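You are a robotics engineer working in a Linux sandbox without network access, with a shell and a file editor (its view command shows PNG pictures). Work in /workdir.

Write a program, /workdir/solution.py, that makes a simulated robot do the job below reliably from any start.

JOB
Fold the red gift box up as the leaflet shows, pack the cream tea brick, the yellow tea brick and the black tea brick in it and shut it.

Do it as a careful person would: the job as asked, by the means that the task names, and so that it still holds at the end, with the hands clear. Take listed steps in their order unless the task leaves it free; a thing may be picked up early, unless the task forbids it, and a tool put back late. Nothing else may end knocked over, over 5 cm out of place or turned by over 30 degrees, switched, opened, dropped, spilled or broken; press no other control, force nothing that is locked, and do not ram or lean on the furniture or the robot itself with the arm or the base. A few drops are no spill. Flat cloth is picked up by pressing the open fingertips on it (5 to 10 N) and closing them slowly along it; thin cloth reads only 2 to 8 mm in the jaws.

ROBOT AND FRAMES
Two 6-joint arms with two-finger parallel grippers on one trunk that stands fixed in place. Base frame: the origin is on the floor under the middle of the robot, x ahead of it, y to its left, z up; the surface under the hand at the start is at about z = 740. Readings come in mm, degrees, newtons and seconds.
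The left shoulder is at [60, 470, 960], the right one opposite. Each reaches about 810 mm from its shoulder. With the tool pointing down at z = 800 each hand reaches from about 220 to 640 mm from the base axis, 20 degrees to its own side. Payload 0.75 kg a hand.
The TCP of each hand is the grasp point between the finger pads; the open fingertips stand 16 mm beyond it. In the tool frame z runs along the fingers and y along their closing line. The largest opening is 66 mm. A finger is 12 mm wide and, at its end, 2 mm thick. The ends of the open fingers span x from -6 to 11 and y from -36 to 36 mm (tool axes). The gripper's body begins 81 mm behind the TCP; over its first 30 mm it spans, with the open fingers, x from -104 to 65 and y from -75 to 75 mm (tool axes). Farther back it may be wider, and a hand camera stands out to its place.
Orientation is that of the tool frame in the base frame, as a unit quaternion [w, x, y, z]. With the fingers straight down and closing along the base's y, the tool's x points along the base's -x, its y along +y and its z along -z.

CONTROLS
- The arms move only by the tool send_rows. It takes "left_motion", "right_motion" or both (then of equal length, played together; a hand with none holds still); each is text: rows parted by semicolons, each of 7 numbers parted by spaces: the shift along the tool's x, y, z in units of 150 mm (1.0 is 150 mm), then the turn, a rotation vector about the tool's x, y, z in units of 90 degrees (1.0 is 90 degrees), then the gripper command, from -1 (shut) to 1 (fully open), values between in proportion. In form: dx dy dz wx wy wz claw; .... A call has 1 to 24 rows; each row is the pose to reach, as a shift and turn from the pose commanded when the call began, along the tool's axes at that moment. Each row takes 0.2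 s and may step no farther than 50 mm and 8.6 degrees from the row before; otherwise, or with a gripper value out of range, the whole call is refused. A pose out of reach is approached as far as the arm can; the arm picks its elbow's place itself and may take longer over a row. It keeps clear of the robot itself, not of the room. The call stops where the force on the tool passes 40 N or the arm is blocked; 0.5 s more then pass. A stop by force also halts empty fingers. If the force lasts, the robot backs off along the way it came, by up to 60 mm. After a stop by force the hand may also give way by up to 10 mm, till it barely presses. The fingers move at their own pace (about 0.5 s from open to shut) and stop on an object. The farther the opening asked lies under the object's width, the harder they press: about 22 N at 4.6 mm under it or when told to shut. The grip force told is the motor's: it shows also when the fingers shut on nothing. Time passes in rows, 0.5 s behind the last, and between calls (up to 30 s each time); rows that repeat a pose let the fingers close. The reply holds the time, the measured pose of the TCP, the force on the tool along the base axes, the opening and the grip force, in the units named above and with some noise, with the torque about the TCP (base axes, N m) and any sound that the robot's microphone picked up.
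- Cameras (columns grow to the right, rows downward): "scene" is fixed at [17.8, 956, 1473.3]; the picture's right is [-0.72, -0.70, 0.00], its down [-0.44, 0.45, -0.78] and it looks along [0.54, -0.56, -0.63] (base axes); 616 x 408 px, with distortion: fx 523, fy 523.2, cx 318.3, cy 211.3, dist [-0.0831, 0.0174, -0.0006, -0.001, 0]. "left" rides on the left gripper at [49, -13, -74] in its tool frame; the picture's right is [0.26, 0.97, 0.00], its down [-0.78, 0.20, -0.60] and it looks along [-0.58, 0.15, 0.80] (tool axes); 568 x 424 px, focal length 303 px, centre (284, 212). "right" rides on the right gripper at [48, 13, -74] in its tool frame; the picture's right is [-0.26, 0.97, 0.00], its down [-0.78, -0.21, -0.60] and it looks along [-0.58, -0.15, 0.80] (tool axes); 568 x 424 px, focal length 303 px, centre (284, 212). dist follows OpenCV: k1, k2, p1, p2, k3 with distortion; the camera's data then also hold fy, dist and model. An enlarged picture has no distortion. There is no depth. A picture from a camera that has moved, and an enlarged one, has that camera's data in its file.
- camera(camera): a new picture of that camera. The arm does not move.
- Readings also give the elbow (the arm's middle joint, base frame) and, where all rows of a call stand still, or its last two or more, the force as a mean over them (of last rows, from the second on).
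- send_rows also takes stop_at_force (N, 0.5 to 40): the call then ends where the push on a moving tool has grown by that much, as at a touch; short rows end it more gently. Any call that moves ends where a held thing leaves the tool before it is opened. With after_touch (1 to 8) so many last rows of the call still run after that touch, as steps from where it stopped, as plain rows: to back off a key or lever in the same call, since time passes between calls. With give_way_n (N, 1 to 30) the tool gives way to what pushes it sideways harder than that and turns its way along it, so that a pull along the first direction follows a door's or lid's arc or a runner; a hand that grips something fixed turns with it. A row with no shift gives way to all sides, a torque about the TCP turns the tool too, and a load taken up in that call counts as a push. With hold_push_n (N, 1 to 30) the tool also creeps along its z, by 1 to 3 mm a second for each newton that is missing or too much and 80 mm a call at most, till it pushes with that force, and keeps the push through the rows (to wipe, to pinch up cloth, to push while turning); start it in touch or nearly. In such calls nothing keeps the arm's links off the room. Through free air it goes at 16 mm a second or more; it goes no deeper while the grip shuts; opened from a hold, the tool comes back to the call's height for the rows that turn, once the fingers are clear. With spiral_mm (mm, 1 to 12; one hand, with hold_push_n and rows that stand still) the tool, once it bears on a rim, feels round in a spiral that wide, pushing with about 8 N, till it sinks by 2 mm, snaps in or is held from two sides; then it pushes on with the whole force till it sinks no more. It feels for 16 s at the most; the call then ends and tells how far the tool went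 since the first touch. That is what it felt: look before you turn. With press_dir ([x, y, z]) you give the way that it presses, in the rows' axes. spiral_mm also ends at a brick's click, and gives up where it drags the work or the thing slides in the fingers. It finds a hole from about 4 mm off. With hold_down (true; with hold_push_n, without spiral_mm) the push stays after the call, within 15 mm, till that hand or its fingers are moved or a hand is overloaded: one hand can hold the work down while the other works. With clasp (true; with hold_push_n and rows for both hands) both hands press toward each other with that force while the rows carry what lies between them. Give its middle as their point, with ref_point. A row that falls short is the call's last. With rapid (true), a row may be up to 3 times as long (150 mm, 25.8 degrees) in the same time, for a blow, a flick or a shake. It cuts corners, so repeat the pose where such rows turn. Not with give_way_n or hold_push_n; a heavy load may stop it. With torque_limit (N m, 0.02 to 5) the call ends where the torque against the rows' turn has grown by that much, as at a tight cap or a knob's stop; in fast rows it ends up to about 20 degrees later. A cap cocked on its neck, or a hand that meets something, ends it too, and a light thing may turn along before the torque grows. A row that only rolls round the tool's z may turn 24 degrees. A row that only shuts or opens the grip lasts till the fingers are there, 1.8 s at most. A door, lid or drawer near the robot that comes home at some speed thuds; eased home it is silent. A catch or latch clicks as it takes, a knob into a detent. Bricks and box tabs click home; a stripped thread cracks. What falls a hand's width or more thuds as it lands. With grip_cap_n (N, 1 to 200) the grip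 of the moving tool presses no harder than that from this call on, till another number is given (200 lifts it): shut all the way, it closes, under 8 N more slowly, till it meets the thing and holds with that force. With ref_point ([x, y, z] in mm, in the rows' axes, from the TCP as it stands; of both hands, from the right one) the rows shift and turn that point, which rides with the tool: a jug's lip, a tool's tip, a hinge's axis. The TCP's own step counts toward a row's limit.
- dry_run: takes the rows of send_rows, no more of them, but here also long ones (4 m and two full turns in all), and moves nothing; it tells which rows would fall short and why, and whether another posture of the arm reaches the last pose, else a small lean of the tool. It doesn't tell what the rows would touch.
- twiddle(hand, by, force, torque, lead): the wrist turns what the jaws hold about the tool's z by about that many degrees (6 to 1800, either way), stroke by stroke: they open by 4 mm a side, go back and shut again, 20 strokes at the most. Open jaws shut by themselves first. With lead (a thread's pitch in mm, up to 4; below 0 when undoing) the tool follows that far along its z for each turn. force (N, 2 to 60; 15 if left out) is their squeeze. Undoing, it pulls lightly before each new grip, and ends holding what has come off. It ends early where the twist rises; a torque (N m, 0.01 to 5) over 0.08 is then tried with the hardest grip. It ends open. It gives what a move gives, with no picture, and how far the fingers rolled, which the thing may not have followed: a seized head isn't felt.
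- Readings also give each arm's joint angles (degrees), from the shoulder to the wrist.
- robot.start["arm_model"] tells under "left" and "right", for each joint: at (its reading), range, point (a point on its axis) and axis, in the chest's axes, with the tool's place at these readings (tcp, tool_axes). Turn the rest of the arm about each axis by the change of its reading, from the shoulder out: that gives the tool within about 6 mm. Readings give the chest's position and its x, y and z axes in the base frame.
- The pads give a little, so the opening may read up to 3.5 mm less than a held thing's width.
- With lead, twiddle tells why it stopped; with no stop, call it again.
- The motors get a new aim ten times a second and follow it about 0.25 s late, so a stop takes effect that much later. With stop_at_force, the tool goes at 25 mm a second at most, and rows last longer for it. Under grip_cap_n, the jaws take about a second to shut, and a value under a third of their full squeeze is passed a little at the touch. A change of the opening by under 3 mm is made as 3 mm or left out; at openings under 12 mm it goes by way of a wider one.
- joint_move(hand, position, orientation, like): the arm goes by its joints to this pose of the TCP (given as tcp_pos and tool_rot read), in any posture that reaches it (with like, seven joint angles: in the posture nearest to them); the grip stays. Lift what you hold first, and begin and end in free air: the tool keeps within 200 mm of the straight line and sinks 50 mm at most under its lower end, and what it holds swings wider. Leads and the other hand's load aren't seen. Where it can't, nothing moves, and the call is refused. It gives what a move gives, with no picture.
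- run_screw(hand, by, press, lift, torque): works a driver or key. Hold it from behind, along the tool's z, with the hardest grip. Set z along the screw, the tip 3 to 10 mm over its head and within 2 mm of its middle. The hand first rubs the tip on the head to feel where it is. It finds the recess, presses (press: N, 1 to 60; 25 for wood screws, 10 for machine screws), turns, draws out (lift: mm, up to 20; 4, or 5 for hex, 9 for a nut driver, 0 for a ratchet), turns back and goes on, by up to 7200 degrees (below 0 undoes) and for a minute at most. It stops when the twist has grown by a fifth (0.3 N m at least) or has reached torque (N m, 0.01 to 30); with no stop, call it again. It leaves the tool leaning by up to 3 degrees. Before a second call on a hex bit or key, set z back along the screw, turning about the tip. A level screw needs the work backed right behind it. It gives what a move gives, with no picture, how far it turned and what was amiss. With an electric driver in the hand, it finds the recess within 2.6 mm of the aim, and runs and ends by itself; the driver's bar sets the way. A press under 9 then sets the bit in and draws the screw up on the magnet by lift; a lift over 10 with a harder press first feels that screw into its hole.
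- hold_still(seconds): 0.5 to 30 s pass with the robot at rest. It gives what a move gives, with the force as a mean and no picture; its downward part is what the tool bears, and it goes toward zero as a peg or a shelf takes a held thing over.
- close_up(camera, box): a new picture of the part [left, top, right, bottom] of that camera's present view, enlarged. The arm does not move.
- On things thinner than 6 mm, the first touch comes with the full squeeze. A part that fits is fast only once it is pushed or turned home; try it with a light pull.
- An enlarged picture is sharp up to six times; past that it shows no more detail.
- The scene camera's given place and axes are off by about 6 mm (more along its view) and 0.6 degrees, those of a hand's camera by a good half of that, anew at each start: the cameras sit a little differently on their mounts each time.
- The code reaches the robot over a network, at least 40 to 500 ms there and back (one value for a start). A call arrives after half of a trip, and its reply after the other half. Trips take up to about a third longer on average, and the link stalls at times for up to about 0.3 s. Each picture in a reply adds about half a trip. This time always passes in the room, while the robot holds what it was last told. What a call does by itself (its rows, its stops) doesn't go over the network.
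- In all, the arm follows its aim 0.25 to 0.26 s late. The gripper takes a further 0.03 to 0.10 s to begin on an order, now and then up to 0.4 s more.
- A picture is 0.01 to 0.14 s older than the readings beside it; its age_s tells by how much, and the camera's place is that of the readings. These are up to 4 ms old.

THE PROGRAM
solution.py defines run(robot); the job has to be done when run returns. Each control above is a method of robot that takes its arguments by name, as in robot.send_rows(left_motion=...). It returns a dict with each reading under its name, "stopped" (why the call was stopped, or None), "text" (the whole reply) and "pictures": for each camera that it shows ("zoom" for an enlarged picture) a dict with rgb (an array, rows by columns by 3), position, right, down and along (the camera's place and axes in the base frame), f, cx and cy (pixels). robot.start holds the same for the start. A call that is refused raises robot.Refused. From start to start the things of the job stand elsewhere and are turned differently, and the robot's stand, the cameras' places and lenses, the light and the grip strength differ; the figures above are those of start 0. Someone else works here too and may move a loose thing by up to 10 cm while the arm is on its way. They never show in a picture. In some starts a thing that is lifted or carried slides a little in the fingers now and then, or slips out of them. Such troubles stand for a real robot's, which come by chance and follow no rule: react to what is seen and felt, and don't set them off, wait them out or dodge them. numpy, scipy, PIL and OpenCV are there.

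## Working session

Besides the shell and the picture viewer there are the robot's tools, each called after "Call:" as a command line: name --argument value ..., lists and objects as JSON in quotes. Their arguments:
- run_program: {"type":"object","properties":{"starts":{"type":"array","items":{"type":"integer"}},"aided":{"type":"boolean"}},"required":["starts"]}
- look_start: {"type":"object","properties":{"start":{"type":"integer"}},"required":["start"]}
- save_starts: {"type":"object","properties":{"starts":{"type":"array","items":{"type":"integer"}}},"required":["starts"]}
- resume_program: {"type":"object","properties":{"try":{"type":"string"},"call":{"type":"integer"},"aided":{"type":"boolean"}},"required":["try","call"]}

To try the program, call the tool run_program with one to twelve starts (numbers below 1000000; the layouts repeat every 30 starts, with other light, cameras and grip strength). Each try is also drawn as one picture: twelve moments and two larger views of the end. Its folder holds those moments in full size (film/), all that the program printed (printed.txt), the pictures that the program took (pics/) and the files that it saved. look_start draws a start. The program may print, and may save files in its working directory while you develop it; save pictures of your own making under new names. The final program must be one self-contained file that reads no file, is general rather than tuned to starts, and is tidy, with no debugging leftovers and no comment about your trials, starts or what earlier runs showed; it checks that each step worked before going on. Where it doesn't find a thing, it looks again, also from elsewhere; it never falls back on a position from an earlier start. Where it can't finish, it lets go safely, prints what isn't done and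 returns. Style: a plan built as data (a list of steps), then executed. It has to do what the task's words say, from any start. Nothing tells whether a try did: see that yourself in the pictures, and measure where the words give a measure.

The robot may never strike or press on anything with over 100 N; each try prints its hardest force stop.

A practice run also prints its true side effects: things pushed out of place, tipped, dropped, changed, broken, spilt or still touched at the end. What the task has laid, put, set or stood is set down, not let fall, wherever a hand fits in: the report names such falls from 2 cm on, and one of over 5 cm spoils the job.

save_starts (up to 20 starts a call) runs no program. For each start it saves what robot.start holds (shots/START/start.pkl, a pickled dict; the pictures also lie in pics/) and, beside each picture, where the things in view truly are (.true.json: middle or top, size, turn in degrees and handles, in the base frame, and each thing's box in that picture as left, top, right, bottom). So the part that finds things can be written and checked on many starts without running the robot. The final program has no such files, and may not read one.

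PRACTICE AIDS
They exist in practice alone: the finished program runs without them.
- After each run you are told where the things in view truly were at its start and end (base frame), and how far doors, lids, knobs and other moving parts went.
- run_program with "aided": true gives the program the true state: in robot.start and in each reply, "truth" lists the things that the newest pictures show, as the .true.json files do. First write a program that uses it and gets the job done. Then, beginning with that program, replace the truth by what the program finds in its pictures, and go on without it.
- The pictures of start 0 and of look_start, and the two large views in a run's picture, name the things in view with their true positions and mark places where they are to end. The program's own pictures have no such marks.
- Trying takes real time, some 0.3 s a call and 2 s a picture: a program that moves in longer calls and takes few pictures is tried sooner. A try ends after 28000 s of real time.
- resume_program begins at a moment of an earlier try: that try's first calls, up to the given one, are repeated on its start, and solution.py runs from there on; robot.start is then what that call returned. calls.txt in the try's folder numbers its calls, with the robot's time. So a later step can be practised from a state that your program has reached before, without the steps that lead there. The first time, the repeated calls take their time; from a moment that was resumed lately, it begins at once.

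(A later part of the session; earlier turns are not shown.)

```bash
cd /workdir && cat src/h_look.py
```

```text
# ---------------------------------------------------------------- looking

STAND = block((-100, 180), (-600, 600), (800, 840))         # the plate that the arms stand on
WIDE, USUAL, CLOSE = (60, 45, 30, 20, 14, 9, 6, 4, 3), (28, 20, 14, 9, 6, 4, 3), (6, 4, 3)
ENOUGH = 20
SEARCH_SPOTS = [(400, -110), (520, -60), (400, -250), (330, 20), (560, -200), (480, 100), (260, -160)]
CALIBRATION = [(340, 25, 0, 0), (280, 25, 0, 70), (260, 45, 40, 0), (280, 25, 0, -70), (260, 45, -40, 0)]


def viewpoint(arm, target, far, tilt, veer=0.0, roll=0.0):
    """A pose from which the hand's camera sees a target from afar, looking outward from its shoulder."""
    out = bearing(target - arm.chain.shoulder)
    for more in range(12):
        way = out + veer * (1 - more / 11)
        R = rot(heading(way + 90), -min(tilt + 4 * more, 60)) @ axes(-UP, heading(way + 90))
        eye = target - (far + 12 * more) * R[:, 2]
        R = R @ spin(2, roll) @ spin(1, 23)
        T = pose(R, eye - R @ camera_mount(arm.hand)[:3, 3])
        if arm.room(T) > 5:
            return T
    raise Trouble(f"the {arm.hand} hand cannot look at {np.round(target)}")


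def stow(rig, hand):
    """Takes a hand out of the other's way."""
    rig.swing(hand, pose(axes(-UP, V), (340, -SIGN[hand] * 420, TABLE + 270)), FULL_OPENING)


def take(rig, name):
    """A picture in which the arms, their stand and the bricks are marked as hiding what is behind them."""
    view = View(name, rig.robot.camera(camera=name)["pictures"][name])
    hulls = [part for hand, arm in rig.arms.items() for part in arm.hulls()[:2 if hand == name else None]]
    view.hide(rig.belief.camera(view)[0], hulls + [STAND])
    return view


def take_of_box(rig, name):
    view = take(rig, name)
    view.hide(rig.belief.camera(view)[0], [apply(T, block((-23, 23), (-39, 39), (0, 19))) for T in rig.bricks.values()], 2)
    return view


def fit_box(belief, views, reaches):
    """Takes in pictures of the box if they agree with the model; returns by how many rim points they speak for it."""
    before = belief.state
    met, tried = belief.see_box(views, reaches)
    vote = met - 1.5 * (tried - met)
    if vote < ENOUGH:
        belief.state = before
    return vote


def seek_box(belief, views, near, radius):
    """Looks for the box anywhere round a point of the table."""
    before, fits = belief.state, []
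    guesses = [T for view in views for T in search_box(view, belief.camera(view)[0], belief.angles, near, radius)]
    for guess in guesses:
        belief.set_box(guess, 12, 5)
        fits.append((fit_box(belief, views, USUAL), belief.state))
        belief.state = before
    vote, state = max(fits, key=lambda fit: fit[0])
    if vote > 3 * ENOUGH:
        belief.state = state
    return vote > 3 * ENOUGH


def find_box(rig):
    """Looks with the fixed camera, then with the arms out of its way, then with the hands' cameras."""
    belief, middle = rig.belief, np.array([420, 150, rig.belief.table])
    if seek_box(belief, [take_of_box(rig, "scene")], middle, 300):
        return
    for hand in HANDS:
        stow(rig, hand)
    if seek_box(belief, [take_of_box(rig, "scene")], middle, 300):
        return
    for hand, y in (("left", 220), ("left", 60), ("right", 0), ("left", 350)):
        spot = np.array([430, y, belief.table])
        rig.swing(hand, viewpoint(rig.arms[hand], spot, 380, 25))
        found = seek_box(belief, [take_of_box(rig, hand)], spot, 200)
        stow(rig, hand)
        if found:
            return
    raise Trouble("the red box is nowhere in sight")


def calibrate(rig, reaches=USUAL):
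    """Each hand in turn looks at the blank in several postures, which shows the errors of its joints."""
    belief = rig.belief
    for hand in HANDS:
        stow(rig, hand)
    for hand in HANDS:
        good = 0
        for view in CALIBRATION:
            rig.swing(hand, viewpoint(rig.arms[hand], apply(belief.box, MIDDLE), *view))
            good += fit_box(belief, [take_of_box(rig, hand)], reaches) >= ENOUGH
        stow(rig, hand)
        if good < len(CALIBRATION) - 1:
            raise Trouble(f"the pictures of the {hand} hand do not agree")


def get_bearings(rig):
    """From no knowledge: finds how the cameras sit, where the blank lies and how the arms err."""
    rig.belief.forget()
    for hand in HANDS:
        rig.belief.see_fingers(View(hand, rig.robot.start["pictures"][hand]))
    find_box(rig)
    calibrate(rig, WIDE)


def discord(belief, view):
    """The share of a picture that is red where the box is not, or the other way round."""
    camera = inv(belief.box) @ belief.camera(view)[0]
    pixels = np.stack(np.meshgrid(np.arange(6.0, view.width, 12), np.arange(6.0, view.height, 12)), -1)
    rays = np.c_[((pixels - view.centre) / view.f).reshape(-1, 2), np.ones(pixels.size // 2)] @ camera[:3, :3].T
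    red = cast(panel_poses(belief.angles), camera[:3, 3], rays)[2].reshape(pixels.shape[:2])
    return np.mean((red != (view.sample(view.redness, pixels) > RED)) & view.shows(pixels))


def look(rig, hand):
    """A last look from close by, which takes out what is left of the arm's error there."""
    belief, view = rig.belief, take_of_box(rig, hand)
    belief.loosen(hand + " joints", 0.1)
    belief.loosen("box", [1, 1, 0.4, 0, 0, 0])
    belief.loosen("folds", [bent(belief.angles, fold) for fold in FOLDS])
    if fit_box(belief, [view], USUAL[1:]) < ENOUGH and discord(belief, view) > 0.05:
        raise Trouble("the box is not as it was last seen")


def agreement(belief, views, angles):
    """How well the box with these fold angles explains the pictures: each panel's score, and its count of rim points."""
    matches = [match_rim(view, inv(belief.box) @ belief.camera(view)[0], angles, 3) for view in views]
    match = Match(*map(np.concatenate, zip(*matches)))
    counts = match.broad | ~RIM_SLIT[match.index]
    scores = counts * (match.found * np.exp(-0.2 * match.offset ** 2) - 0.4)
    return [np.bincount(RIM_OWNER[match.index], weights, len(PANELS)) for weights in (scores, counts)]


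def misfits(belief, views, angles):
    """The folds whose panels are not where these angles put them."""
    return [name for name, score, count in zip(PANELS, *agreement(belief, views, angles)) if name in FOLDS and score < 0.15 * count - 1.5]


def bent(angles, fold):
    """Whether a panel has left the table."""
    return abs(angles[fold]) > 2 or angles.get(PANELS[fold].parent, 0) > 15


def scan(belief, views, angles, folds):
    """These angles, with these folds and all that do not fit set in turn to where they explain the pictures best."""
    angles, todo = dict(angles), set(folds)
    for _ in range(3):
        was, todo = dict(angles), todo | set(misfits(belief, views, angles))
        for fold in (fold for fold in FOLDS if fold in todo):
            angles[fold] = max([angles[fold], *range(-24 * ("ear" in fold), 125, 3)],
                               key=lambda angle: agreement(belief, views, {**angles, fold: angle})[0].sum() + 8 * (angle == angles[fold]))
        if angles == was:
            break
        todo = set()
    return angles


def rough_scan(belief, views, folds):
    """The angles of these folds, sought two at a time, at which the box's shape covers the red of the pictures best."""
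    sights = [(view, inv(belief.camera(view)[0]) @ belief.box,
               np.where(view.hidden, 0, np.where(view.redness > RED, 1, -1))[::4, ::4]) for view in views]

    def coverage(angles):
        rings, score = outlines(angles), 0
        for view, to_camera, votes in sights:
            shape = np.zeros(votes.shape, np.uint8)
            for ring in rings:
                cv2.fillPoly(shape, [np.int32(view.project(apply(to_camera, ring)) * 4)], 1, shift=4)
            score += votes[shape > 0].sum()
        return score

    angles, folds = belief.angles, list(folds)
    for pair in [folds[k:k + 2] for k in range(max(len(folds) - 1, 1))]:
        angles = max(({**angles, **dict(zip(pair, values))} for values in product(range(0, 121, 6), repeat=len(pair))), key=coverage)
    return {fold: angles[fold] for fold in folds}


def refind(belief, views, folds):
    """Fits the box to pictures: as expected, as last seen or with these folds at other angles; here or at another place."""
    before = belief.state
    guesses = [dict, lambda: {fold: angle for fold, angle in belief.surveyed.items() if abs(angle - belief.angles[fold]) > 5}]
    for moved_away, guess in product((False, True), guesses + [partial(rough_scan, belief, views, folds)] * bool(folds)):
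        belief.expect(guess(), 6)
        if seek_box(belief, views, belief.box[:3, 3], 160) if moved_away else fit_box(belief, views, USUAL) > 3 * ENOUGH:
            return True
        belief.state = before
    return False


def tour(rig, folds):
    """Each hand takes a picture of the whole box and one from higher up of these panels."""
    belief, views = rig.belief, []
    rings = [ring for name, ring in zip(PANELS, outlines(belief.angles)) if name in folds] or [[MIDDLE]]
    for hand in HANDS:
        stow(rig, OTHER[hand])
        belief.loosen(hand + " joints", 0.05)
        for target, far, tilt in ((np.vstack(rings).mean(0), 340, 22), (MIDDLE + 15 * UP, 450, 40)):
            rig.swing(hand, viewpoint(rig.arms[hand], apply(belief.box, target), far, tilt), FULL_OPENING)
            views.append(take_of_box(rig, hand))
    return views


def read_box(belief, views, folds):
    """Fits the box and its fold angles to pictures, starting from what is expected and from what was last seen."""
    belief.loosen("box", [6, 6, 2, 0, 0, 0])
    belief.loosen("folds", [3 if bent(belief.angles, fold) else 0.05 for fold in FOLDS])
    before, fits = belief.state, []
    if not refind(belief, views, folds):
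        return False
    box = belief.box
    for start in (belief.angles, belief.surveyed):
        angles = scan(belief, views, start, folds)
        belief.state = before
        belief.set_box(box, 2, 1)
        belief.expect({fold: angles[fold] for fold in FOLDS if fold in folds or bent(angles, fold) or bent(belief.angles, fold)}, 3)
        belief.see_box(views, CLOSE)
        fits.append((agreement(belief, views, belief.angles)[0].sum(), belief.state))
        if not misfits(belief, views, belief.angles):
            break
    belief.state = max(fits, key=lambda fit: fit[0])[1]
    belief.surveyed = belief.angles
    return True


def survey(rig, folds=()):
    """Both hands step back and look at the box; these folds are sought over their whole range."""
    if not read_box(rig.belief, tour(rig, folds), folds):
        find_box(rig)
        if not read_box(rig.belief, tour(rig, folds), folds):
            raise Trouble("the box does not look as it should")


def spot(rig, plane, radius):
    """Notes where the right hand's camera sees bricks on a plane; returns their colours."""
    view = take(rig, "right")
    found = spot_bricks(view, rig.belief.camera(view)[0], plane, radius)
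    rig.bricks.update(found)
    return set(found)


def look_over(rig, middle, far=320):
    stow(rig, "left")
    rig.swing("right", viewpoint(rig.arms["right"], middle, far, 18), FULL_OPENING)
    return spot(rig, shift(middle), 0.7 * far)


def find_brick(rig, colour):
    """Where a brick lies; if that is not known, the right hand looks over the table from place to place."""
    for far in (320, 240):
        for x, y in SEARCH_SPOTS:
            if colour in rig.bricks or colour in look_over(rig, np.array([x, y, rig.belief.table]), far):
                return rig.bricks[colour]
    raise Trouble(f"the {colour} brick is nowhere in sight")
```

```bash
cd /workdir && cat src/i_moves.py
```

```text
# ---------------------------------------------------------------- handling the box

HALF_TURN = about(TIP, UP, 180)
HAND_CORNERS = np.vstack(HAND_BLOCKS)
KEEP_OUT = np.array([[(-900, -900, 0), (900, 900, TABLE)], [(-900, -900, 0), (180, 900, TABLE + 95)],
                     [(600, -900, 0), (900, -175, TABLE + 150)], [(600, 240, 0), (900, 900, TABLE + 265)]])
HUB = np.array([423.0, 30.0, 0.0])              # the blank's middle goes here to be turned

# Where closed fingertips press the box down; the hand leans toward a heading and is rolled about its axis.
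Hold = namedtuple("Hold", "spot toward lean roll force")


def leaning(toward, lean, roll=0.0):
    """Axes of a hand that leans toward a heading; with no roll its fingers close along that heading."""
    return rot(heading(toward + 90), lean) @ axes(-UP, heading(toward + roll))


def tip_at(R, point, opening=0.0):
    """The pose with the fingertip on the tool's +y side at a point."""
    return pose(R, point - R @ (TIP + opening / 2 * V))


def straddle(toward, lean, point, opening, push=NO_PUSH):
    """A leaning hand with its lower fingertip at a point."""
    return Way(tip_at(leaning(toward, lean), point, opening), opening, np.array(push, float))


def on_panel(name, angles, point):
    """Where a point of the flat blank comes to lie, kept off the table, and the way that its panel folds there."""
    T = panel_poses(angles)[name]
    return np.maximum(apply(T, point), [-np.inf, -np.inf, 1.5]), T[:3, 2]


def moved(way, by):
    return way._replace(pose=shift(by) @ way.pose)


def backed(way, by):
    return Way(way.pose @ shift(-by * UP), way.opening)


def space(T):
    """How far the hand's body keeps from the table, the robot's stand and the table's far corners."""
    corners = apply(T, HAND_CORNERS)[:, None]
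    return np.maximum(KEEP_OUT[:, 0] - corners, corners - KEEP_OUT[:, 1]).max(2).min()


def handy(rig, hand, ways):
    """These ways of the box frame or the same with the tool half turned, whichever suits the joints and the room."""
    arm = rig.arms[hand]

    def ease(option):
        poses = [rig.belief.box @ way.pose for way in option]
        rolls = [arm.chain.inverse(T)[0][5] for T in poses]
        return min(20, *map(arm.room, poses), *map(space, poses)) - np.abs(rolls).max() / 20 - 50 * (np.ptp(rolls) > 270)

    return max((ways, [way._replace(pose=way.pose @ HALF_TURN) for way in ways]), key=ease)


def raised(rig, hand, T, least=100):
    """A pose lifted clear of the box, leaning toward the shoulder where the arm needs that."""
    arm = rig.arms[hand]
    level = rig.belief.table + max(np.vstack(outlines(rig.belief.angles))[:, 2].max() + 55, least)
    T = shift(max(level - apply(T, TIP)[2], 0) * UP) @ T
    for _ in range(10):
        if arm.room(T) > 3:
            break
        T = about(apply(T, TIP), np.cross(UP, arm.chain.shoulder - T[:3, 3]), 2) @ T
    return T


def rise(rig, hand, least=100):
    arm = rig.arms[hand]
    T = raised(rig, hand, arm.goal, least)
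    if T[2, 3] > arm.goal[2, 3] + 2:
        rig.go(hand, [Way(T)], speed=25)


def travel(rig, hand, way):
    """Up, over the box and down to a way of the base frame."""
    rise(rig, hand)
    rig.swing(hand, raised(rig, hand, way.pose), way.opening)
    rig.go(hand, [Way(way.pose)], speed=18)


def approach(rig, hand, way):
    """Goes to a way of the box frame that is just short of the work, and looks."""
    travel(rig, hand, placed(rig.belief.box, [way])[0])
    look(rig, hand)


def withdraw(rig, hand, by=40):
    """Backs off along the fingers."""
    rig.arms[hand].pressing = 0.0
    rig.go(hand, [backed(Way(rig.arms[hand].goal), by)], speed=16)


def hold(rig, hand, how):
    """Presses the box to the table; the force reading, friction and all, is kept well under the robot's limit."""
    arm, way = rig.arms[hand], Way(tip_at(leaning(how.toward, how.lean, how.roll), how.spot), 0)
    approach(rig, hand, moved(way, 14 * UP))
    rig.work(hand, [way._replace(push=-share * how.force * UP) for share in (0.35, 0.7)])
    arm.pressing = float(np.clip(0.7 * how.force + 0.8 * (30 - arm.force), 10, how.force))


def short_of(rig, hand, way):
    """From where the fingertips are to where a way of the box frame wants them."""
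    return apply(way.pose, TIP) - apply(inv(rig.belief.box), rig.arms[hand].tip)


def slide_in(rig, hand, start, end, above=1.6):
    """Feels for the table with a fingertip, then slides that just above it, where it cannot dig in; returns its level."""
    rig.work(hand, [start._replace(push=-3 * UP)])
    level = np.clip(-short_of(rig, hand, start)[2], -2.5, 2.5)
    rig.work(hand, [moved(Way(way.pose), (level + above) * UP) for way in (start, end)], speed=6)
    return level


def pinch(rig, hand, way, widths, cap=NO_CAP):
    """Shuts the fingers at a way of the box frame and checks what they hold."""
    rig.work(hand, [way._replace(opening=0)] * 2, cap=cap)
    check_grip(rig, hand, widths)


def check_grip(rig, hand, widths):
    if not widths[0] < rig.arms[hand].width < widths[1]:
        raise Trouble(f"the {hand} hand does not hold what it should (opening {rig.arms[hand].width:.0f} mm)")


def release(rig, hand, opening):
    rig.go(hand, [Way(rig.arms[hand].goal, opening)] * 2, cap=NO_CAP)
    withdraw(rig, hand)


def follow(rig, hand, ways, chunk=3, within=3.0, tries=2, extra=NO_PUSH):
    """Follows ways of the box frame against a load: what the fingertips lag behind is added to the push."""
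    arm, ways = rig.arms[hand], placed(rig.belief.box, ways)
    for first in range(0, len(ways), chunk):
        part = ways[first:first + chunk]
        for _ in range(tries):
            pushed = [way._replace(push=limited(way.push + extra, 22)) for way in part]
            rig.go(hand, pushed)
            lag = apply(part[-1].pose, TIP) - arm.tip
            extra = pushed[-1].push - part[-1].push + 0.7 * arm.stiffness() @ lag
            if np.linalg.norm(lag) < within:
                break
            part = part[-1:]
    return extra


WALL_WIDTHS, EAR_WIDTHS, EAR_OPENING = (0.6, 9), (36, 40), 40.4


def edge_grip(angles, name, v):
    """Fingers over the top edge of a raised side or ear."""
    s = np.sign(PANELS[name].pivot[0])
    return panel_poses(angles)[name] @ tip_at(axes(-s * U, UP), np.array([s * 127.2, v, MID]))


def pinch_edge(rig, hand, grip):
    approach(rig, hand, Way(shift(34 * UP) @ grip, 26))
    rig.work(hand, [Way(grip)])
    pinch(rig, hand, Way(grip), WALL_WIDTHS)


def ear_grip(side, lean):
    """Fingertips on the table at both edges of a flat back ear."""
    return tip_at(leaning(90, lean, 90), np.array([SIGN[side] * 124.2, 78, 5 * abs(np.sin(np.radians(lean)))]))


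def tipped(grip, tilt):
    """A grip on an ear, with the hand leaning outward about its outer fingertip."""
    tip = apply(grip, TIP)
    return about(tip + np.sign(tip[0]) * EAR_OPENING / 2 * U, np.sign(tip[0]) * V, tilt) @ grip


def pinch_ear(rig, hand, grip):
    """The outer fingertip nudges the ear's edge, which puts the inner one over the slit beside the ear; that is then tipped in.

    Returns the height at which the table was felt.
    """
    def way(tilt, out, up=0.0, push=0.0):
        return Way(shift(np.sign(apply(grip, TIP)[0]) * out * U + up * UP) @ tipped(grip, tilt), None, -push * UP)

    asked = EAR_OPENING
    approach(rig, hand, way(7, 4, 20)._replace(opening=asked + 8))
    for _ in range(4):
        rig.work(hand, [way(7, 4, 8)._replace(opening=asked + more) for more in (8, 8, 0, 0)], cap=NO_CAP)
        miss = EAR_OPENING - rig.arms[hand].width
        if abs(miss) < 0.45:
            break
        asked += 0.6 * miss
    level = slide_in(rig, hand, way(7, 4), way(7, -2), 0.8)
    rig.work(hand, [way(tilt, tilt / 3 - 4.5, level + tilt / 10, 4 * (tilt < 1)) for tilt in (5.5, 4, 3, 2, 1, 0, -0.5)])
    pinch(rig, hand, way(0, -4.5, level, 3), EAR_WIDTHS, cap=18)
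    rig.belief.nudge_box(-short_of(rig, hand, Way(grip))[0] * U)
    return level


def box_path(start, goal):
    """Poses in small steps from start to goal; a large turn is made on the hub."""
    turn, ends = wrap(yaw_of(goal) - yaw_of(start)), [apply(T, MIDDLE) for T in (start, goal)]
    hub = HUB + ends[0][2] * UP
    stations = [(ends[0], 0)] + [(hub, 0), (hub, turn)] * (abs(turn) > 20) + [(ends[1], turn)]
    path = [start]
    for (a, yaw_a), (b, yaw_b) in zip(stations, stations[1:]):
        count = int(max(np.linalg.norm(b - a) / 12, abs(yaw_b - yaw_a) / 4)) + 1
        path += [pose(spin(2, yaw_of(start) + yaw_a + s * (yaw_b - yaw_a)), a + s * (b - a)) @ shift(-MIDDLE)
                 for s in np.arange(1, count + 1) / count]
    return path


def handles(angles):
    """Grips to move the box by, the upright ones first: a side's wall once it stands, else its flat back ear."""
    for lean in (0, 12, -12, 22, -22) if angles["back"] < 15 else (0, -12, -22):
        for side in HANDS:
            stands = angles[side + " side"] > 60
            wall = edge_grip(angles, side + " side", 0)
            grip = about(apply(wall, TIP), -U, lean) @ wall if stands else ear_grip(side, lean)
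            if stands or angles[side + " side"] < 20:
                yield from ((stands, T) for T in (grip, grip @ HALF_TURN))


def range_of(arm, path, grip, stands):
    """Through how many poses of the box's path an arm can keep this grip."""
    roll = None
    if not stands and arm.room(path[0] @ shift(20 * UP) @ tipped(grip, 7)) < 2:
        return 0
    for k, box in enumerate(path):
        T = box @ grip
        was, roll = roll, arm.chain.inverse(T)[0][5]
        if arm.room(T) < 4 or T[0, 3] < 280 or space(T) < 15 or was is not None and abs(roll - was) > 90:
            return k
    return len(path)


def is_at(box, place, mm=15, degrees=5):
    return np.linalg.norm(apply(box, MIDDLE)[:2] - apply(place, MIDDLE)[:2]) < mm and abs(wrap(yaw_of(box) - yaw_of(place))) < degrees


def bring(rig, place):
    """Slides and turns the box to a place, in as many pulls as the arms' reach calls for."""
    belief = rig.belief
    for _ in range(8):
        if is_at(belief.box, place):
            return
        goal = shift(belief.table * UP) @ place
        path = box_path(belief.box, goal)
        count, hand, stands, grip = max(((range_of(arm, path, grip, stands), hand, stands, grip) for stands, grip in handles(belief.angles)
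                                         for hand, arm in rig.arms.items()), key=lambda option: option[0])
        if count < min(4, len(path)):
            draw_near(rig, apply(belief.box, MID * UP), HUB)
        else:
            stow(rig, OTHER[hand])
            (pinch_edge if stands else pinch_ear)(rig, hand, grip)
            path, lift = [belief.box] + path[1:count], shift((3 if stands else 7) * UP)
            rig.go(hand, [Way(lift @ box @ grip) for box in path] + [Way(shift(UP) @ path[-1] @ grip)], speed=16)
            belief.set_box(path[-1], 3, 2)
            release(rig, hand, rig.arms[hand].width + (16 if stands else 4))
            rise(rig, hand)
        survey(rig)
    raise Trouble("the box does not come to its place")


def draw_near(rig, point, toward):
    """Drags a thing that no grip reaches toward a place, with the closed fingertips pressed on a point of its top."""
    hand = min(HANDS, key=lambda name: np.linalg.norm(point - rig.arms[name].chain.shoulder))
    arm, by = rig.arms[hand], limited((toward - point) * [1, 1, 0], 130)

    def ease(T):
        poses = [shift(step) @ T for step in (0 * UP, 20 * UP, by)]
        return min(6, *map(arm.room, poses)) + min(20, *map(space, poses)) / 8 - T[2, 2] - abs(arm.chain.inverse(T)[0][5]) / 180

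    T = max((tip_at(leaning(bearing(arm.chain.shoulder - point), lean, roll), point)
             for lean in range(20, 51, 6) for roll in range(0, 360, 30)), key=ease)
    stow(rig, OTHER[hand])
    travel(rig, hand, Way(shift(12 * UP) @ T, 0))
    rig.go(hand, [Way(T, 0, -8 * UP), Way(T, 0, -15 * UP), Way(shift(by) @ T, 0, -15 * UP + 6 * unit(by))])
    withdraw(rig, hand)
    rise(rig, hand)
```

```bash
cd /workdir && cat src/j_folds.py
```

```text
# ---------------------------------------------------------------- folding

def mirrored(how, side):
    """A hold that is given for work on the right side, for work on either."""
    u, v, z = how.spot
    return how if side == "right" else Hold((-u, v, z), 180 - how.toward, how.lean, 180 - how.roll, how.force)


def part(rig, hand):
    """Ends a piece of work: the holding hand lets go and both rise."""
    if rig.arms[OTHER[hand]].pressing:
        withdraw(rig, OTHER[hand], 60)
    for name in (hand, OTHER[hand]):
        rise(rig, name)


def gape(angles, name, point):
    return on_panel(name, angles, point)[0][2]


def start_side(rig, side):
    """Rocks a side up by its back ear, so that it stays open wide enough for a finger."""
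    panel, top = PANELS[side + " side"], 32
    grip = ear_grip(side, -20)
    ways = handy(rig, side, [Way(about(panel.pivot - MID * UP, panel.axis, angle) @ grip, 0, -4 * UP) for angle in range(0, top + 1, 4)])
    level = pinch_ear(rig, side, ways[0].pose)
    ways = [moved(way, level * UP) for way in ways]
    rig.work(side, ways[1:] + ways[-2:2:-2])
    rig.belief.expect({side + " side": springs_back_to(top)}, 4)
    rig.work(side, [Way(shift(3 * UP) @ ways[4].pose, 48)] * 2, cap=NO_CAP)
    withdraw(rig, side)
    part(rig, side)


def sweep(rig, hand, name, top, radius, along, holder):
    """Slides a finger under a panel and sweeps it over to an angle, from which it springs back."""
    panel, angles = PANELS[name], rig.belief.angles
    toward, was, foot = bearing(panel.out), angles[name], panel.pivot + along - MID * UP

    def way(angle):
        point, normal = on_panel(name, {name: angle}, foot + radius * panel.out)
        load = 150 / radius * np.clip((angle - was) / (13 + 0.7 * abs(was)), 0, 1)
        return straddle(toward, np.interp(angle, [20, 90], [48, 35]), point, np.interp(angle, [20, 90], [60, 24]), load * normal)

    first, rest = max(was - 15, 0), springs_back_to(top)
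    ways = handy(rig, hand, [way(angle) for angle in np.linspace(first, top, int((top - first) / 8) + 2)])
    gap = panel.length - radius
    outside = moved(ways[0], (gap + 14) * panel.out)
    approach(rig, hand, moved(outside, 22 * UP))
    touch = max(gap - 0.9 * gape(rig.belief.angles, name, foot + panel.length * panel.out), 0)
    slide_in(rig, hand, outside, moved(ways[0], touch * panel.out))
    hold(rig, OTHER[hand], holder)
    ears = [ear for ear in FOLDS if PANELS[ear].parent == name and abs(angles[ear]) < 20]
    rig.belief.expect({name: rest, **dict.fromkeys(ears, -11)}, 4)
    follow(rig, hand, ways, chunk=5, within=2)
    back = [Way(way.pose) for way in ways[:int(len(ways) * (rest - 14 - first) / (top - first)) - 1:-1]]
    rig.work(hand, back + [moved(back[-1], 18 * panel.out + 45 * UP)], speed=14)
    part(rig, hand)


def turn_ear(rig, side, end, holder):
    """Takes an ear of a raised side by its faces and turns it inward with the wrist."""
    name, angles, top = f"{side} {end} ear", rig.belief.angles, 150
    v, was = 85 * PANELS[name].out[1], angles[name]
    ways = handy(rig, side, [Way(edge_grip({**angles, name: angle}, name, v)) for angle in np.linspace(was, top, 22)])
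    hold(rig, OTHER[side], holder)
    pinch_edge(rig, side, ways[0].pose)
    rig.belief.expect({name: springs_back_to(top)}, 6)
    rig.work(side, ways + ways[:int(21 * (90 - was) / (top - was)) - 1:-1], speed=24)
    release(rig, side, 22)
    part(rig, side)


def flatten_ear(rig, side, holder):
    """Squeezes a back ear flat against its side, so that it springs back to square and clears the back wall."""
    name, angles, s = side + " back ear", rig.belief.angles, SIGN[side]

    def way(wall_angle, angle, gap=0.0):
        poses = panel_poses({side + " side": wall_angle, name: angle})
        outside = -8 * np.cos(np.radians(angle) / 2) - gap
        ear, wall = apply(poses[name], (s * 127.5, 86.2, outside)), apply(poses[side + " side"], (s * 127.5, 30.2, outside))
        return Way(tip_at(axes(-s * poses[side + " side"][:3, 0], wall - ear), (ear + wall) / 2), np.linalg.norm(wall - ear))

    wide, *ways = handy(rig, side, [way(angles[side + " side"], angles[name], 12)]
                        + [way(88, angle) for angle in np.linspace(angles[name], 170, 12)])
    hold(rig, OTHER[side], holder)
    approach(rig, side, moved(wide, 35 * UP))
    rig.work(side, [wide])
    rig.belief.expect({name: 92}, 6)
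    rig.work(side, ways + [ways[-1]._replace(opening=0)] * 3)
    rig.work(side, [way._replace(opening=way.opening + 3) for way in ways[::-1]] + [wide, moved(wide, 45 * UP)], speed=16)
    part(rig, side)


def start_crease(rig, crease, top, side, holder):
    """Tips the tray toward a flat panel that is held down, so that the panel afterwards gapes off the table."""
    panel, wall = PANELS[crease], edge_grip(rig.belief.angles, side + " side", 35)
    grip = about(apply(wall, TIP), panel.axis, 12) @ wall
    ways = handy(rig, "left", [Way(about(panel.pivot, panel.axis, -angle) @ grip, 0, -3 * UP) for angle in np.linspace(0, top, 7)])
    pinch_edge(rig, "left", ways[0].pose)
    hold(rig, "right", holder)
    rig.belief.expect({crease: springs_back_to(top) - 1}, 3)
    rig.work("left", ways[1:] + ways[-1:] * 2 + [Way(way.pose) for way in ways[::-2]])
    withdraw(rig, "right", 50)
    release(rig, "left", 22)
    part(rig, "left")


def kink(rig, holder):
    """Bends the inner wall up from the held front wall, so that it leans inward when that is raised."""
    def way(angle):
        point, normal = on_panel("inner", {"top": 0.6 * angle, "inner": 0.4 * angle}, (22, -147.3, 0))
        return straddle(270, 38, point, np.interp(angle, [30, 80], [40, 16]), (6 + angle / 25) * normal * (angle > 0))

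    ways = handy(rig, "right", [way(angle) for angle in range(0, 126, 5)])
    approach(rig, "right", moved(ways[0], 20 * UP - 22 * V))
    slide_in(rig, "right", moved(ways[0], -22 * V), moved(ways[0], -V))
    hold(rig, "left", holder)
    rig.belief.expect({"top": 53, "inner": 0}, 4)
    back = [Way(way.pose, way.opening) for way in ways[:8:-2]]
    rig.work("right", ways + back + [moved(back[-1], 20 * UP - 25 * V)])
    part(rig, "right")


def clamp(outer, inner, push=NO_PUSH):
    """Fingers round the front wall, with their tips at these places (v, z)."""
    run = np.subtract(inner, outer)
    return straddle(270, bearing(run), np.r_[0, outer], np.linalg.norm(run), push)


def roll_way(hang, radius, back=0.0):
    """One fingertip backs the front wall; the other is on the inner wall, which hangs so many degrees below level."""
    c, s = np.cos(np.radians(hang)), np.sin(np.radians(hang))
    v = np.interp(hang, [0, 50], [-65.5, -63]) - back
    inner = (v + np.interp(hang, [-40, 0], [4, 7]) - back / 3 + radius * c + 1.5 * s, np.interp(hang, [-40, 0], [51, 46.5]) - radius * s + 1.5 * c)
    push = (0, np.interp(hang, [-40, 0, 20], [6, 3, 0]), -np.interp(hang, [-40, 0, 15, 50, 80], [0, 5, 10, 8, 4]))
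    return clamp((v, min(np.interp(hang, [-45, 0, 20, 45, 90], [33, 32, 29, 23, 15.5]), inner[1])), inner, push)


def roll_over(rig, holder):
    """Raises the front wall, rolls the inner wall over the ears and brings it down to the floor.

    Till the inner wall lies level the front wall leans back, or it would shove the ears inward and jam on them.
    """
    belief, hand = rig.belief, "right"
    raising = [straddle(270, 40, point, 64, normal * (4 + angle / 60) * (angle > 0)) for angle in range(0, 85, 6)
               for point, normal in [on_panel("front", {"front": angle}, (0, -100.5, 0))]]
    over = [straddle(270, lean, (0, -65.5, 33), opening, 6 * V) for lean, opening in ((46, 64), (52, 64), (59, 64), (59, 56), (59, 50), (59, 50))]
    rolling = [roll_way(hang, 31, 7) for hang in range(-54, -5, 6)] + [roll_way(-6, 31, back) for back in (4.5, 2, 0)]
    rolling += [roll_way(hang, 31) for hang in np.linspace(0, 24, 6)]
    sinking = [roll_way(25 + 7 * k, 34 + k) for k in range(6)] + [clamp((-63, 12), (-37, 10), -2 * UP), clamp((-63, 9), (-36, 4.5), -2 * UP)]
    ways = iter(handy(rig, hand, raising + over + rolling + sinking))
    raising, over, rolling, sinking = ([next(ways) for _ in stage] for stage in (raising, over, rolling, sinking))
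    first = int(np.clip((belief.angles["front"] - 15) / 6, 0, 10))
    edge = min(corner[1] for ring in outlines(belief.angles)[1:4] for corner in ring)
    outside = moved(raising[first], min(edge - 8 + 100.5, -16) * V)
    hold(rig, "left", holder)
    approach(rig, hand, moved(outside, 20 * UP))
    slide_in(rig, hand, outside, raising[first])
    rig.work(hand, raising[first + 1:])
    extra = follow(rig, hand, over + rolling, tries=3)
    if np.linalg.norm(short_of(rig, hand, rolling[-1])) > 5.5:
        raise Trouble("the inner wall jams on the ears")
    withdraw(rig, "left", 130)
    belief.expect({"front": 90, "top": 80, "inner": 100, "left side": 89, "right side": 89, "left front ear": 89, "right front ear": 89}, 3)
    follow(rig, hand, sinking, chunk=2, extra=extra)
    squeeze_wall(rig, sinking[-1])
    seat_tabs(rig)


def squeeze_wall(rig, low):
    """Squeezes the double wall shut at its foot, which carries the tabs over their slots."""
    belief, arm = rig.belief, rig.arms["right"]
    for _ in range(4):
        rig.work("right", [low] + [low._replace(opening=0)] * 8, cap=NO_CAP)
        if arm.width < 13:
            break
    check_grip(rig, "right", (5, 13))
    belief.set_box(belief.box @ shift((apply(inv(belief.box), arm.tip)[1] + 58.3) * V), 2, 1)
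    rig.work("right", [Way(tip_at(axes(-UP, low.pose[:3, 1]), np.array([0, -58.3, 7])), 0, -2 * UP)] * 3, cap=14)


def seat_tabs(rig):
    """While the right hand keeps the double wall shut, the left one presses on its top till the tabs click."""
    clicks, ridge = rig.clicks, Way(tip_at(leaning(150, 33, 180), np.array([-87, -60, 50])), 0)
    rig.work("left", [moved(ridge, (-50, 140, 70)), backed(ridge, 70), backed(ridge, 14)], speed=20)
    look(rig, "left")
    for way in (moved(ridge, v * V) for v in (0, -3, 2.5)):
        rig.work("left", [moved(way, 6 * UP)] * 2)
        for force in (5, 14, 21, 27):
            rig.work("left", [way._replace(push=-force * UP)] * 3)
            if apply(inv(rig.belief.box), rig.arms["left"].tip)[2] < 44:
                break
        if rig.clicks > clicks:
            break
        rig.work("left", [backed(way, 14)])
    rig.go("right", [Way(rig.arms["right"].goal, 24)] * 3, cap=NO_CAP)
    withdraw(rig, "left", 80)
    withdraw(rig, "right", 60)
    part(rig, "right")


def hook_way(back, lid, lean, radius):
    point, normal = on_panel("lid", {"back": back, "lid": lid}, (20, 106.5 + radius, 0))
    return straddle(90, lean, point, 64, 3 * normal)


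def raise_back(rig, holder):
    """Lifts the lid by its far end till the back wall stands; both creases then keep a part of their bend."""
    back, lid = max(rig.belief.angles["back"], 0), rig.belief.angles["lid"]
    ways = [hook_way(angle, lid + min((angle - back) / 2, 12), np.interp(angle, [0, 40], [42, 50]), np.interp(angle, [back, 60], [103, 92]))
            for angle in np.linspace(back, 90, 14)]
    ways = handy(rig, "left", ways + [hook_way(90, angle, 50, np.interp(angle, [20, 50], [92, 84])) for angle in np.linspace(25, 52, 5)])
    hold(rig, "right", holder)
    low = moved(ways[0], -min(apply(ways[0].pose, TIP)[2] - 23, 5) * UP)
    approach(rig, "left", Way(shift(40 * V + 25 * UP) @ low.pose, 64))
    rig.work("left", [Way(shift(40 * V) @ low.pose)])
    rig.work("left", [Way(low.pose)], speed=7)
    rig.belief.expect({"back": 40, "lid": 22}, 8)
    rig.work("left", ways + [Way(way.pose) for way in ways[:3:-1]])
    withdraw(rig, "left", 75)
    part(rig, "left")


def vee_way(back, lid, push=NO_PUSH):
    """The upper fingertip is on the lid; once the back wall stands, the lower one is behind it."""
    radius = np.interp(back + lid, [60, 110, 130], [85, 62, 52])
    point, _ = on_panel("lid", {"back": back, "lid": lid}, (5, 106.5 + radius, -1.5))
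    lean = 50 if back + lid < 125 else np.degrees(np.arccos(np.clip((64.5 - point[1]) / FULL_OPENING, 0.64, 0.93)))
    return Way(tip_at(leaning(90, lean), point, -FULL_OPENING), FULL_OPENING, np.array(push, float))


def pusher_way(lid, flap, push, off=0.0):
    """Closed fingertips on the outside of the lid's flap."""
    radius = np.interp(lid, [70, 77], [26, 20])
    point, normal = on_panel("flap", {"back": 90, "lid": lid, "flap": flap}, (0, 219.5 + radius, -1.5 - off))
    return straddle(270, 48, point, 0, push * normal)


# The lid's and the flap's angles on the way in.
TUCK = [(58, 62), (59, 77), (60, 90), (61, 100), (61, 103), (62, 104), (65, 105), (68, 106), (71, 106), (74, 105), (77, 103)]


def same_turn(way, like):
    """A way with the tool half turned if that brings it nearer to another."""
    return way if way.pose[:3, 0] @ like.pose[:3, 0] > 0 else way._replace(pose=way.pose @ HALF_TURN)


def lid_as_felt(rig, box):
    """The lid's angle and how far the box has slid back, from where the left hand's fingertips are."""
    arm = rig.arms["left"]
    upper, lower = sorted((apply(inv(box) @ arm.tool, TIP + side * arm.width / 2 * V) for side in (1, -1)), key=lambda tip: tip[1])
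    slide = lower[1] - 63
    return 93.3 - bearing((61.5 + slide - upper[1], upper[2] - 46.5)), slide


def tuck_flap(rig, vee, pusher, flap):
    """The left hand brings the lid down while the right one keeps up with it and bends the flap in behind the front wall.

    The flap is bent no farther than it must be: its spring against the front wall is what keeps the lid shut.
    """
    box, lid, slide, extra = rig.belief.box, 57.0, 0.0, {hand: np.zeros(3) for hand in HANDS}
    for aim, bend in TUCK:
        force = 9 * np.clip((bend - flap) / 45, 0.3, 1)
        for _ in range(6):
            ways = {"left": same_turn(vee_way(90, max(aim, 60), (0, -0.85 * force, -1 - 4 * (aim > 62))), vee),
                    "right": same_turn(pusher_way(min(lid + 2.5, max(aim + 1, lid), 78), bend, force), pusher)}
            sent = {"left": ways["left"], "right": moved(ways["right"], slide * V)}
            rig.play({hand: rig.arms[hand].track(placed(box, [way._replace(push=limited(way.push + extra[hand], 27))]), 12)
                      for hand, way in sent.items()})
            lid, slide = lid_as_felt(rig, box)
            slide *= bend > 70
            for hand, way in {**ways, "right": moved(ways["right"], slide * V)}.items():
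                lag = apply(box @ way.pose, TIP) - rig.arms[hand].tip
                extra[hand] += 0.6 * box[:3, :3].T @ rig.arms[hand].stiffness() @ lag
            behind = lid < aim - 2
            extra["left"][2] = min(extra["left"][2], 0) - 2.5 * behind
            if not behind:
                break
        else:
            raise Trouble("the lid does not come down")


def shut(rig, holder):
    """Raises the back wall by the lid and brings that down with its flap tucked in."""
    belief, right = rig.belief, rig.arms["right"]
    back, lid, flap = (belief.angles[fold] for fold in ("back", "lid", "flap"))
    angles = [(back + s * (90 - back), max(lid, min(lid + 10 * s, 45))) for s in np.linspace(0, 1, 9)]
    angles += [(90, angle) for angle in np.linspace(angles[-1][1], max(lid, 45), 3)]
    rising = [vee_way(a, b, 3.5 * rot(U, a + b) @ UP) for a, b in angles]
    over = [vee_way(90, angle, (0, -3, -5)) for angle in np.linspace(max(lid, 50), 60, 3)]
    closing = [vee_way(90, angle, -4 * UP) for angle in (81, 85, 88)]
    ways = iter(handy(rig, "left", rising + over + closing))
    rising, over, closing = ([next(ways) for _ in stage] for stage in (rising, over, closing))
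    pusher, _ = handy(rig, "right", [pusher_way(53, flap, 0, 20), pusher_way(77, 103, 0)])
    hold(rig, "right", holder)
    approach(rig, "left", Way(shift(44 * V - 4 * UP) @ rising[0].pose, FULL_OPENING))
    belief.expect({"back": 87, "lid": 90, "flap": 89}, 3)
    rig.work("left", rising)
    right.pressing = 0.0
    rig.go("right", [moved(Way(right.goal), belief.box[:3, :3] @ (0, -45, 12))])
    rig.work("left", over)
    rig.work("right", [moved(pusher, (0, -30, -5)), pusher])
    tuck_flap(rig, over[-1], pusher, flap)
    withdraw(rig, "right", 70)
    follow(rig, "left", closing, chunk=1, within=2)
    rig.work("left", [Way(shift(by * (UP + V / 2)) @ closing[-1].pose) for by in (8, 50)])
    part(rig, "left")


def press_flush(rig):
    """One fingertip presses the lid down until the other meets the top of the front wall."""
    way, = handy(rig, "right", [straddle(270, 0, (0, -57.5, 48), 30)])
    approach(rig, "right", moved(way, 30 * UP))
    rig.work("right", [way._replace(push=-force * UP) for force in (4, 8, 12, 12)], speed=8)
    height = apply(inv(rig.belief.box), rig.arms["right"].tip)[2]
    withdraw(rig, "right")
    part(rig, "right")
    if height > 52:
        raise Trouble("the lid does not go down flush")


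# ---------------------------------------------------------------- the bricks

COLOURS = ("cream", "yellow", "black")
SLOTS = dict(zip(COLOURS, (-52, 0, 52)))        # along the box's U
BRICK_WIDTHS = (38, 48)
WAITING = [flat(x, -275, 0) for x in (335, 415, 495)]


def brick_grip(lean):
    """In the brick's frame; the hand's camera is on its +y side."""
    return tip_at(leaning(90, lean, -90), 8 * UP)


def is_aside(rig, colour):
    x, y, _ = apply(find_brick(rig, colour), block((-22, 22), (-38, 38), (0,))).T
    return y.max() < -228 and 290 < x.min() and x.max() < 540


def carrying_plan(rig, colour, places, leans):
    """The easiest way to take a brick to one of these places: the grip and the tool's poses there and here."""
    arm, options = rig.arms["right"], []
    for lean in leans:
        grip = brick_grip(lean)
        for here in (rig.bricks[colour] @ flat(0, 0, turn) @ grip for turn in (0, 180)):
            for there in (place @ grip for place in places):
                poses = [shift(up * UP) @ blend(here, there, s) for s, up in ((0, 0), (0, 45), (0.5, 45), (1, 45), (1, 0))]
                roll = abs(arm.chain.inverse(here)[0][5] - arm.chain.inverse(there)[0][5])
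                if roll < 170 and all(arm.room(T) > 3 and space(T) > 10 for T in poses):
                    options.append((abs(lean) + roll / 20, grip, here, there))
    return min(options, key=lambda option: option[0])[1:] if options else None


def facing(T, other):
    """A brick's pose, half turned if that brings it nearer to another."""
    return max((T, T @ flat(0, 0, 180)), key=lambda option: option[:3, 0] @ other[:3, 0])


def is_near(brick, place, mm, degrees):
    brick = facing(brick, place)
    return np.linalg.norm((brick - place)[:2, 3]) < mm and abs(wrap(yaw_of(brick) - yaw_of(place))) < degrees


def pick(rig, colour, places, leans):
    """Takes a brick after a last look from above; returns the grip, the tool's pose there and the place to carry it to."""
    for _ in range(5):
        find_brick(rig, colour)
        plan = carrying_plan(rig, colour, places, leans)
        brick = rig.bricks.pop(colour)
        if plan is None:
            draw_near(rig, apply(brick, BRICK[2] * UP), rig.arms["right"].chain.shoulder)
            continue
        grip, here, there = plan
        stow(rig, "left")
        travel(rig, "right", Way(shift(45 * UP) @ here, FULL_OPENING))
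        if colour in spot(rig, brick, 130) and is_near(rig.bricks[colour], brick, 20, 15):
            here = facing(rig.bricks.pop(colour), here @ inv(grip)) @ grip
            rig.go("right", [Way(shift(18 * UP) @ here, 60)])
            rig.go("right", [Way(here)])
            rig.go("right", [Way(here, 0)] * 2, cap=15)
            check_grip(rig, "right", BRICK_WIDTHS)
            return grip, here, there @ inv(grip)
        rise(rig, "right")
    raise Trouble(f"the {colour} brick cannot be taken")


def carry(rig, poses, height):
    """Carries the brick at a height over these poses of the tool."""
    rig.go("right", [Way(shift(height * UP) @ T) for T in poses], speed=20)
    check_grip(rig, "right", BRICK_WIDTHS)


def grip_as_seen(rig, colour, grip):
    """The grip on the carried brick, which may have slid in the fingers."""
    tool = rig.arms["right"].tool
    brick = tool @ inv(grip)
    view = take(rig, "right")
    seen = spot_bricks(view, rig.belief.camera(view)[0], brick, 25).get(colour, brick)
    rig.bricks[colour] = facing(seen, brick)
    return inv(rig.bricks[colour]) @ tool


def lower(rig, there):
    rig.go("right", [Way(shift(4 * UP) @ there), Way(there, None, -2 * UP)], speed=14)
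    if rig.arms["right"].tool[2, 3] > there[2, 3] + 10:
        raise Trouble("something lies where the brick should go")


def let_loose(rig, colour, there, grip):
    """Opens the fingers and looks where the brick lies."""
    rig.bricks.pop(colour, None)
    rig.go("right", [Way(there, 51)] * 2, cap=NO_CAP)
    rig.go("right", [Way(shift(20 * UP) @ there), Way(shift(55 * UP) @ there, FULL_OPENING)], speed=16)
    spot(rig, there @ inv(grip), 60)
    rise(rig, "right")
    find_brick(rig, colour)


def move_brick(rig, colour, places, leans, height, aim=None):
    """Carries a brick to one of these places, which `aim` may correct. If something is amiss there, it goes back."""
    grip, here, place = pick(rig, colour, places, leans)
    carry(rig, [here, place @ grip], height)
    try:
        if aim:
            grip = grip_as_seen(rig, colour, grip)
            place = aim()
            carry(rig, [place @ grip], height - 3)
        lower(rig, place @ grip)
    except Trouble:
        carry(rig, [place @ grip, here], height + 3)
        lower(rig, here)
        rig.bricks.clear()
        let_loose(rig, colour, here, grip)
        raise
    let_loose(rig, colour, place @ grip, grip)


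def lay_aside(rig, colour):
    """Puts a brick to the right, out of the blank's way."""
    others = [find_brick(rig, other)[:2, 3] for other in COLOURS if other != colour]
    if is_aside(rig, colour):
        return
    room = [min(np.linalg.norm(T[:2, 3] - other) for other in others) for T in WAITING]
    free = [shift(rig.belief.table * UP) @ T for T, gap in zip(WAITING, room) if gap >= min(76, max(room))]
    move_brick(rig, colour, [T @ flat(0, 0, turn) for T in free for turn in (0, 180)], (0, 15, -15, 28, -28, 38), 30)


def slot(rig, colour):
    """The place of a brick on the box's floor."""
    return rig.belief.box @ flat(SLOTS[colour], 3, 0, CARD)


def is_packed(rig, colour):
    return colour in rig.bricks and is_near(rig.bricks[colour], slot(rig, colour), 12, 10)


def pack(rig, colour):
    """Sets a brick on the box's floor."""
    def aim():
        look(rig, "right")
        return slot(rig, colour)

    find_brick(rig, colour)
    if not is_packed(rig, colour):
        move_brick(rig, colour, [slot(rig, colour)], (0, -15, 15, 28), 56, aim)


def count_bricks(rig):
    """Looks into the box and packs again what is not at its place."""
    rig.bricks.clear()
    look_over(rig, apply(rig.belief.box, (0, -10, CARD)), 240)
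    for colour in COLOURS:
        pack(rig, colour)
```

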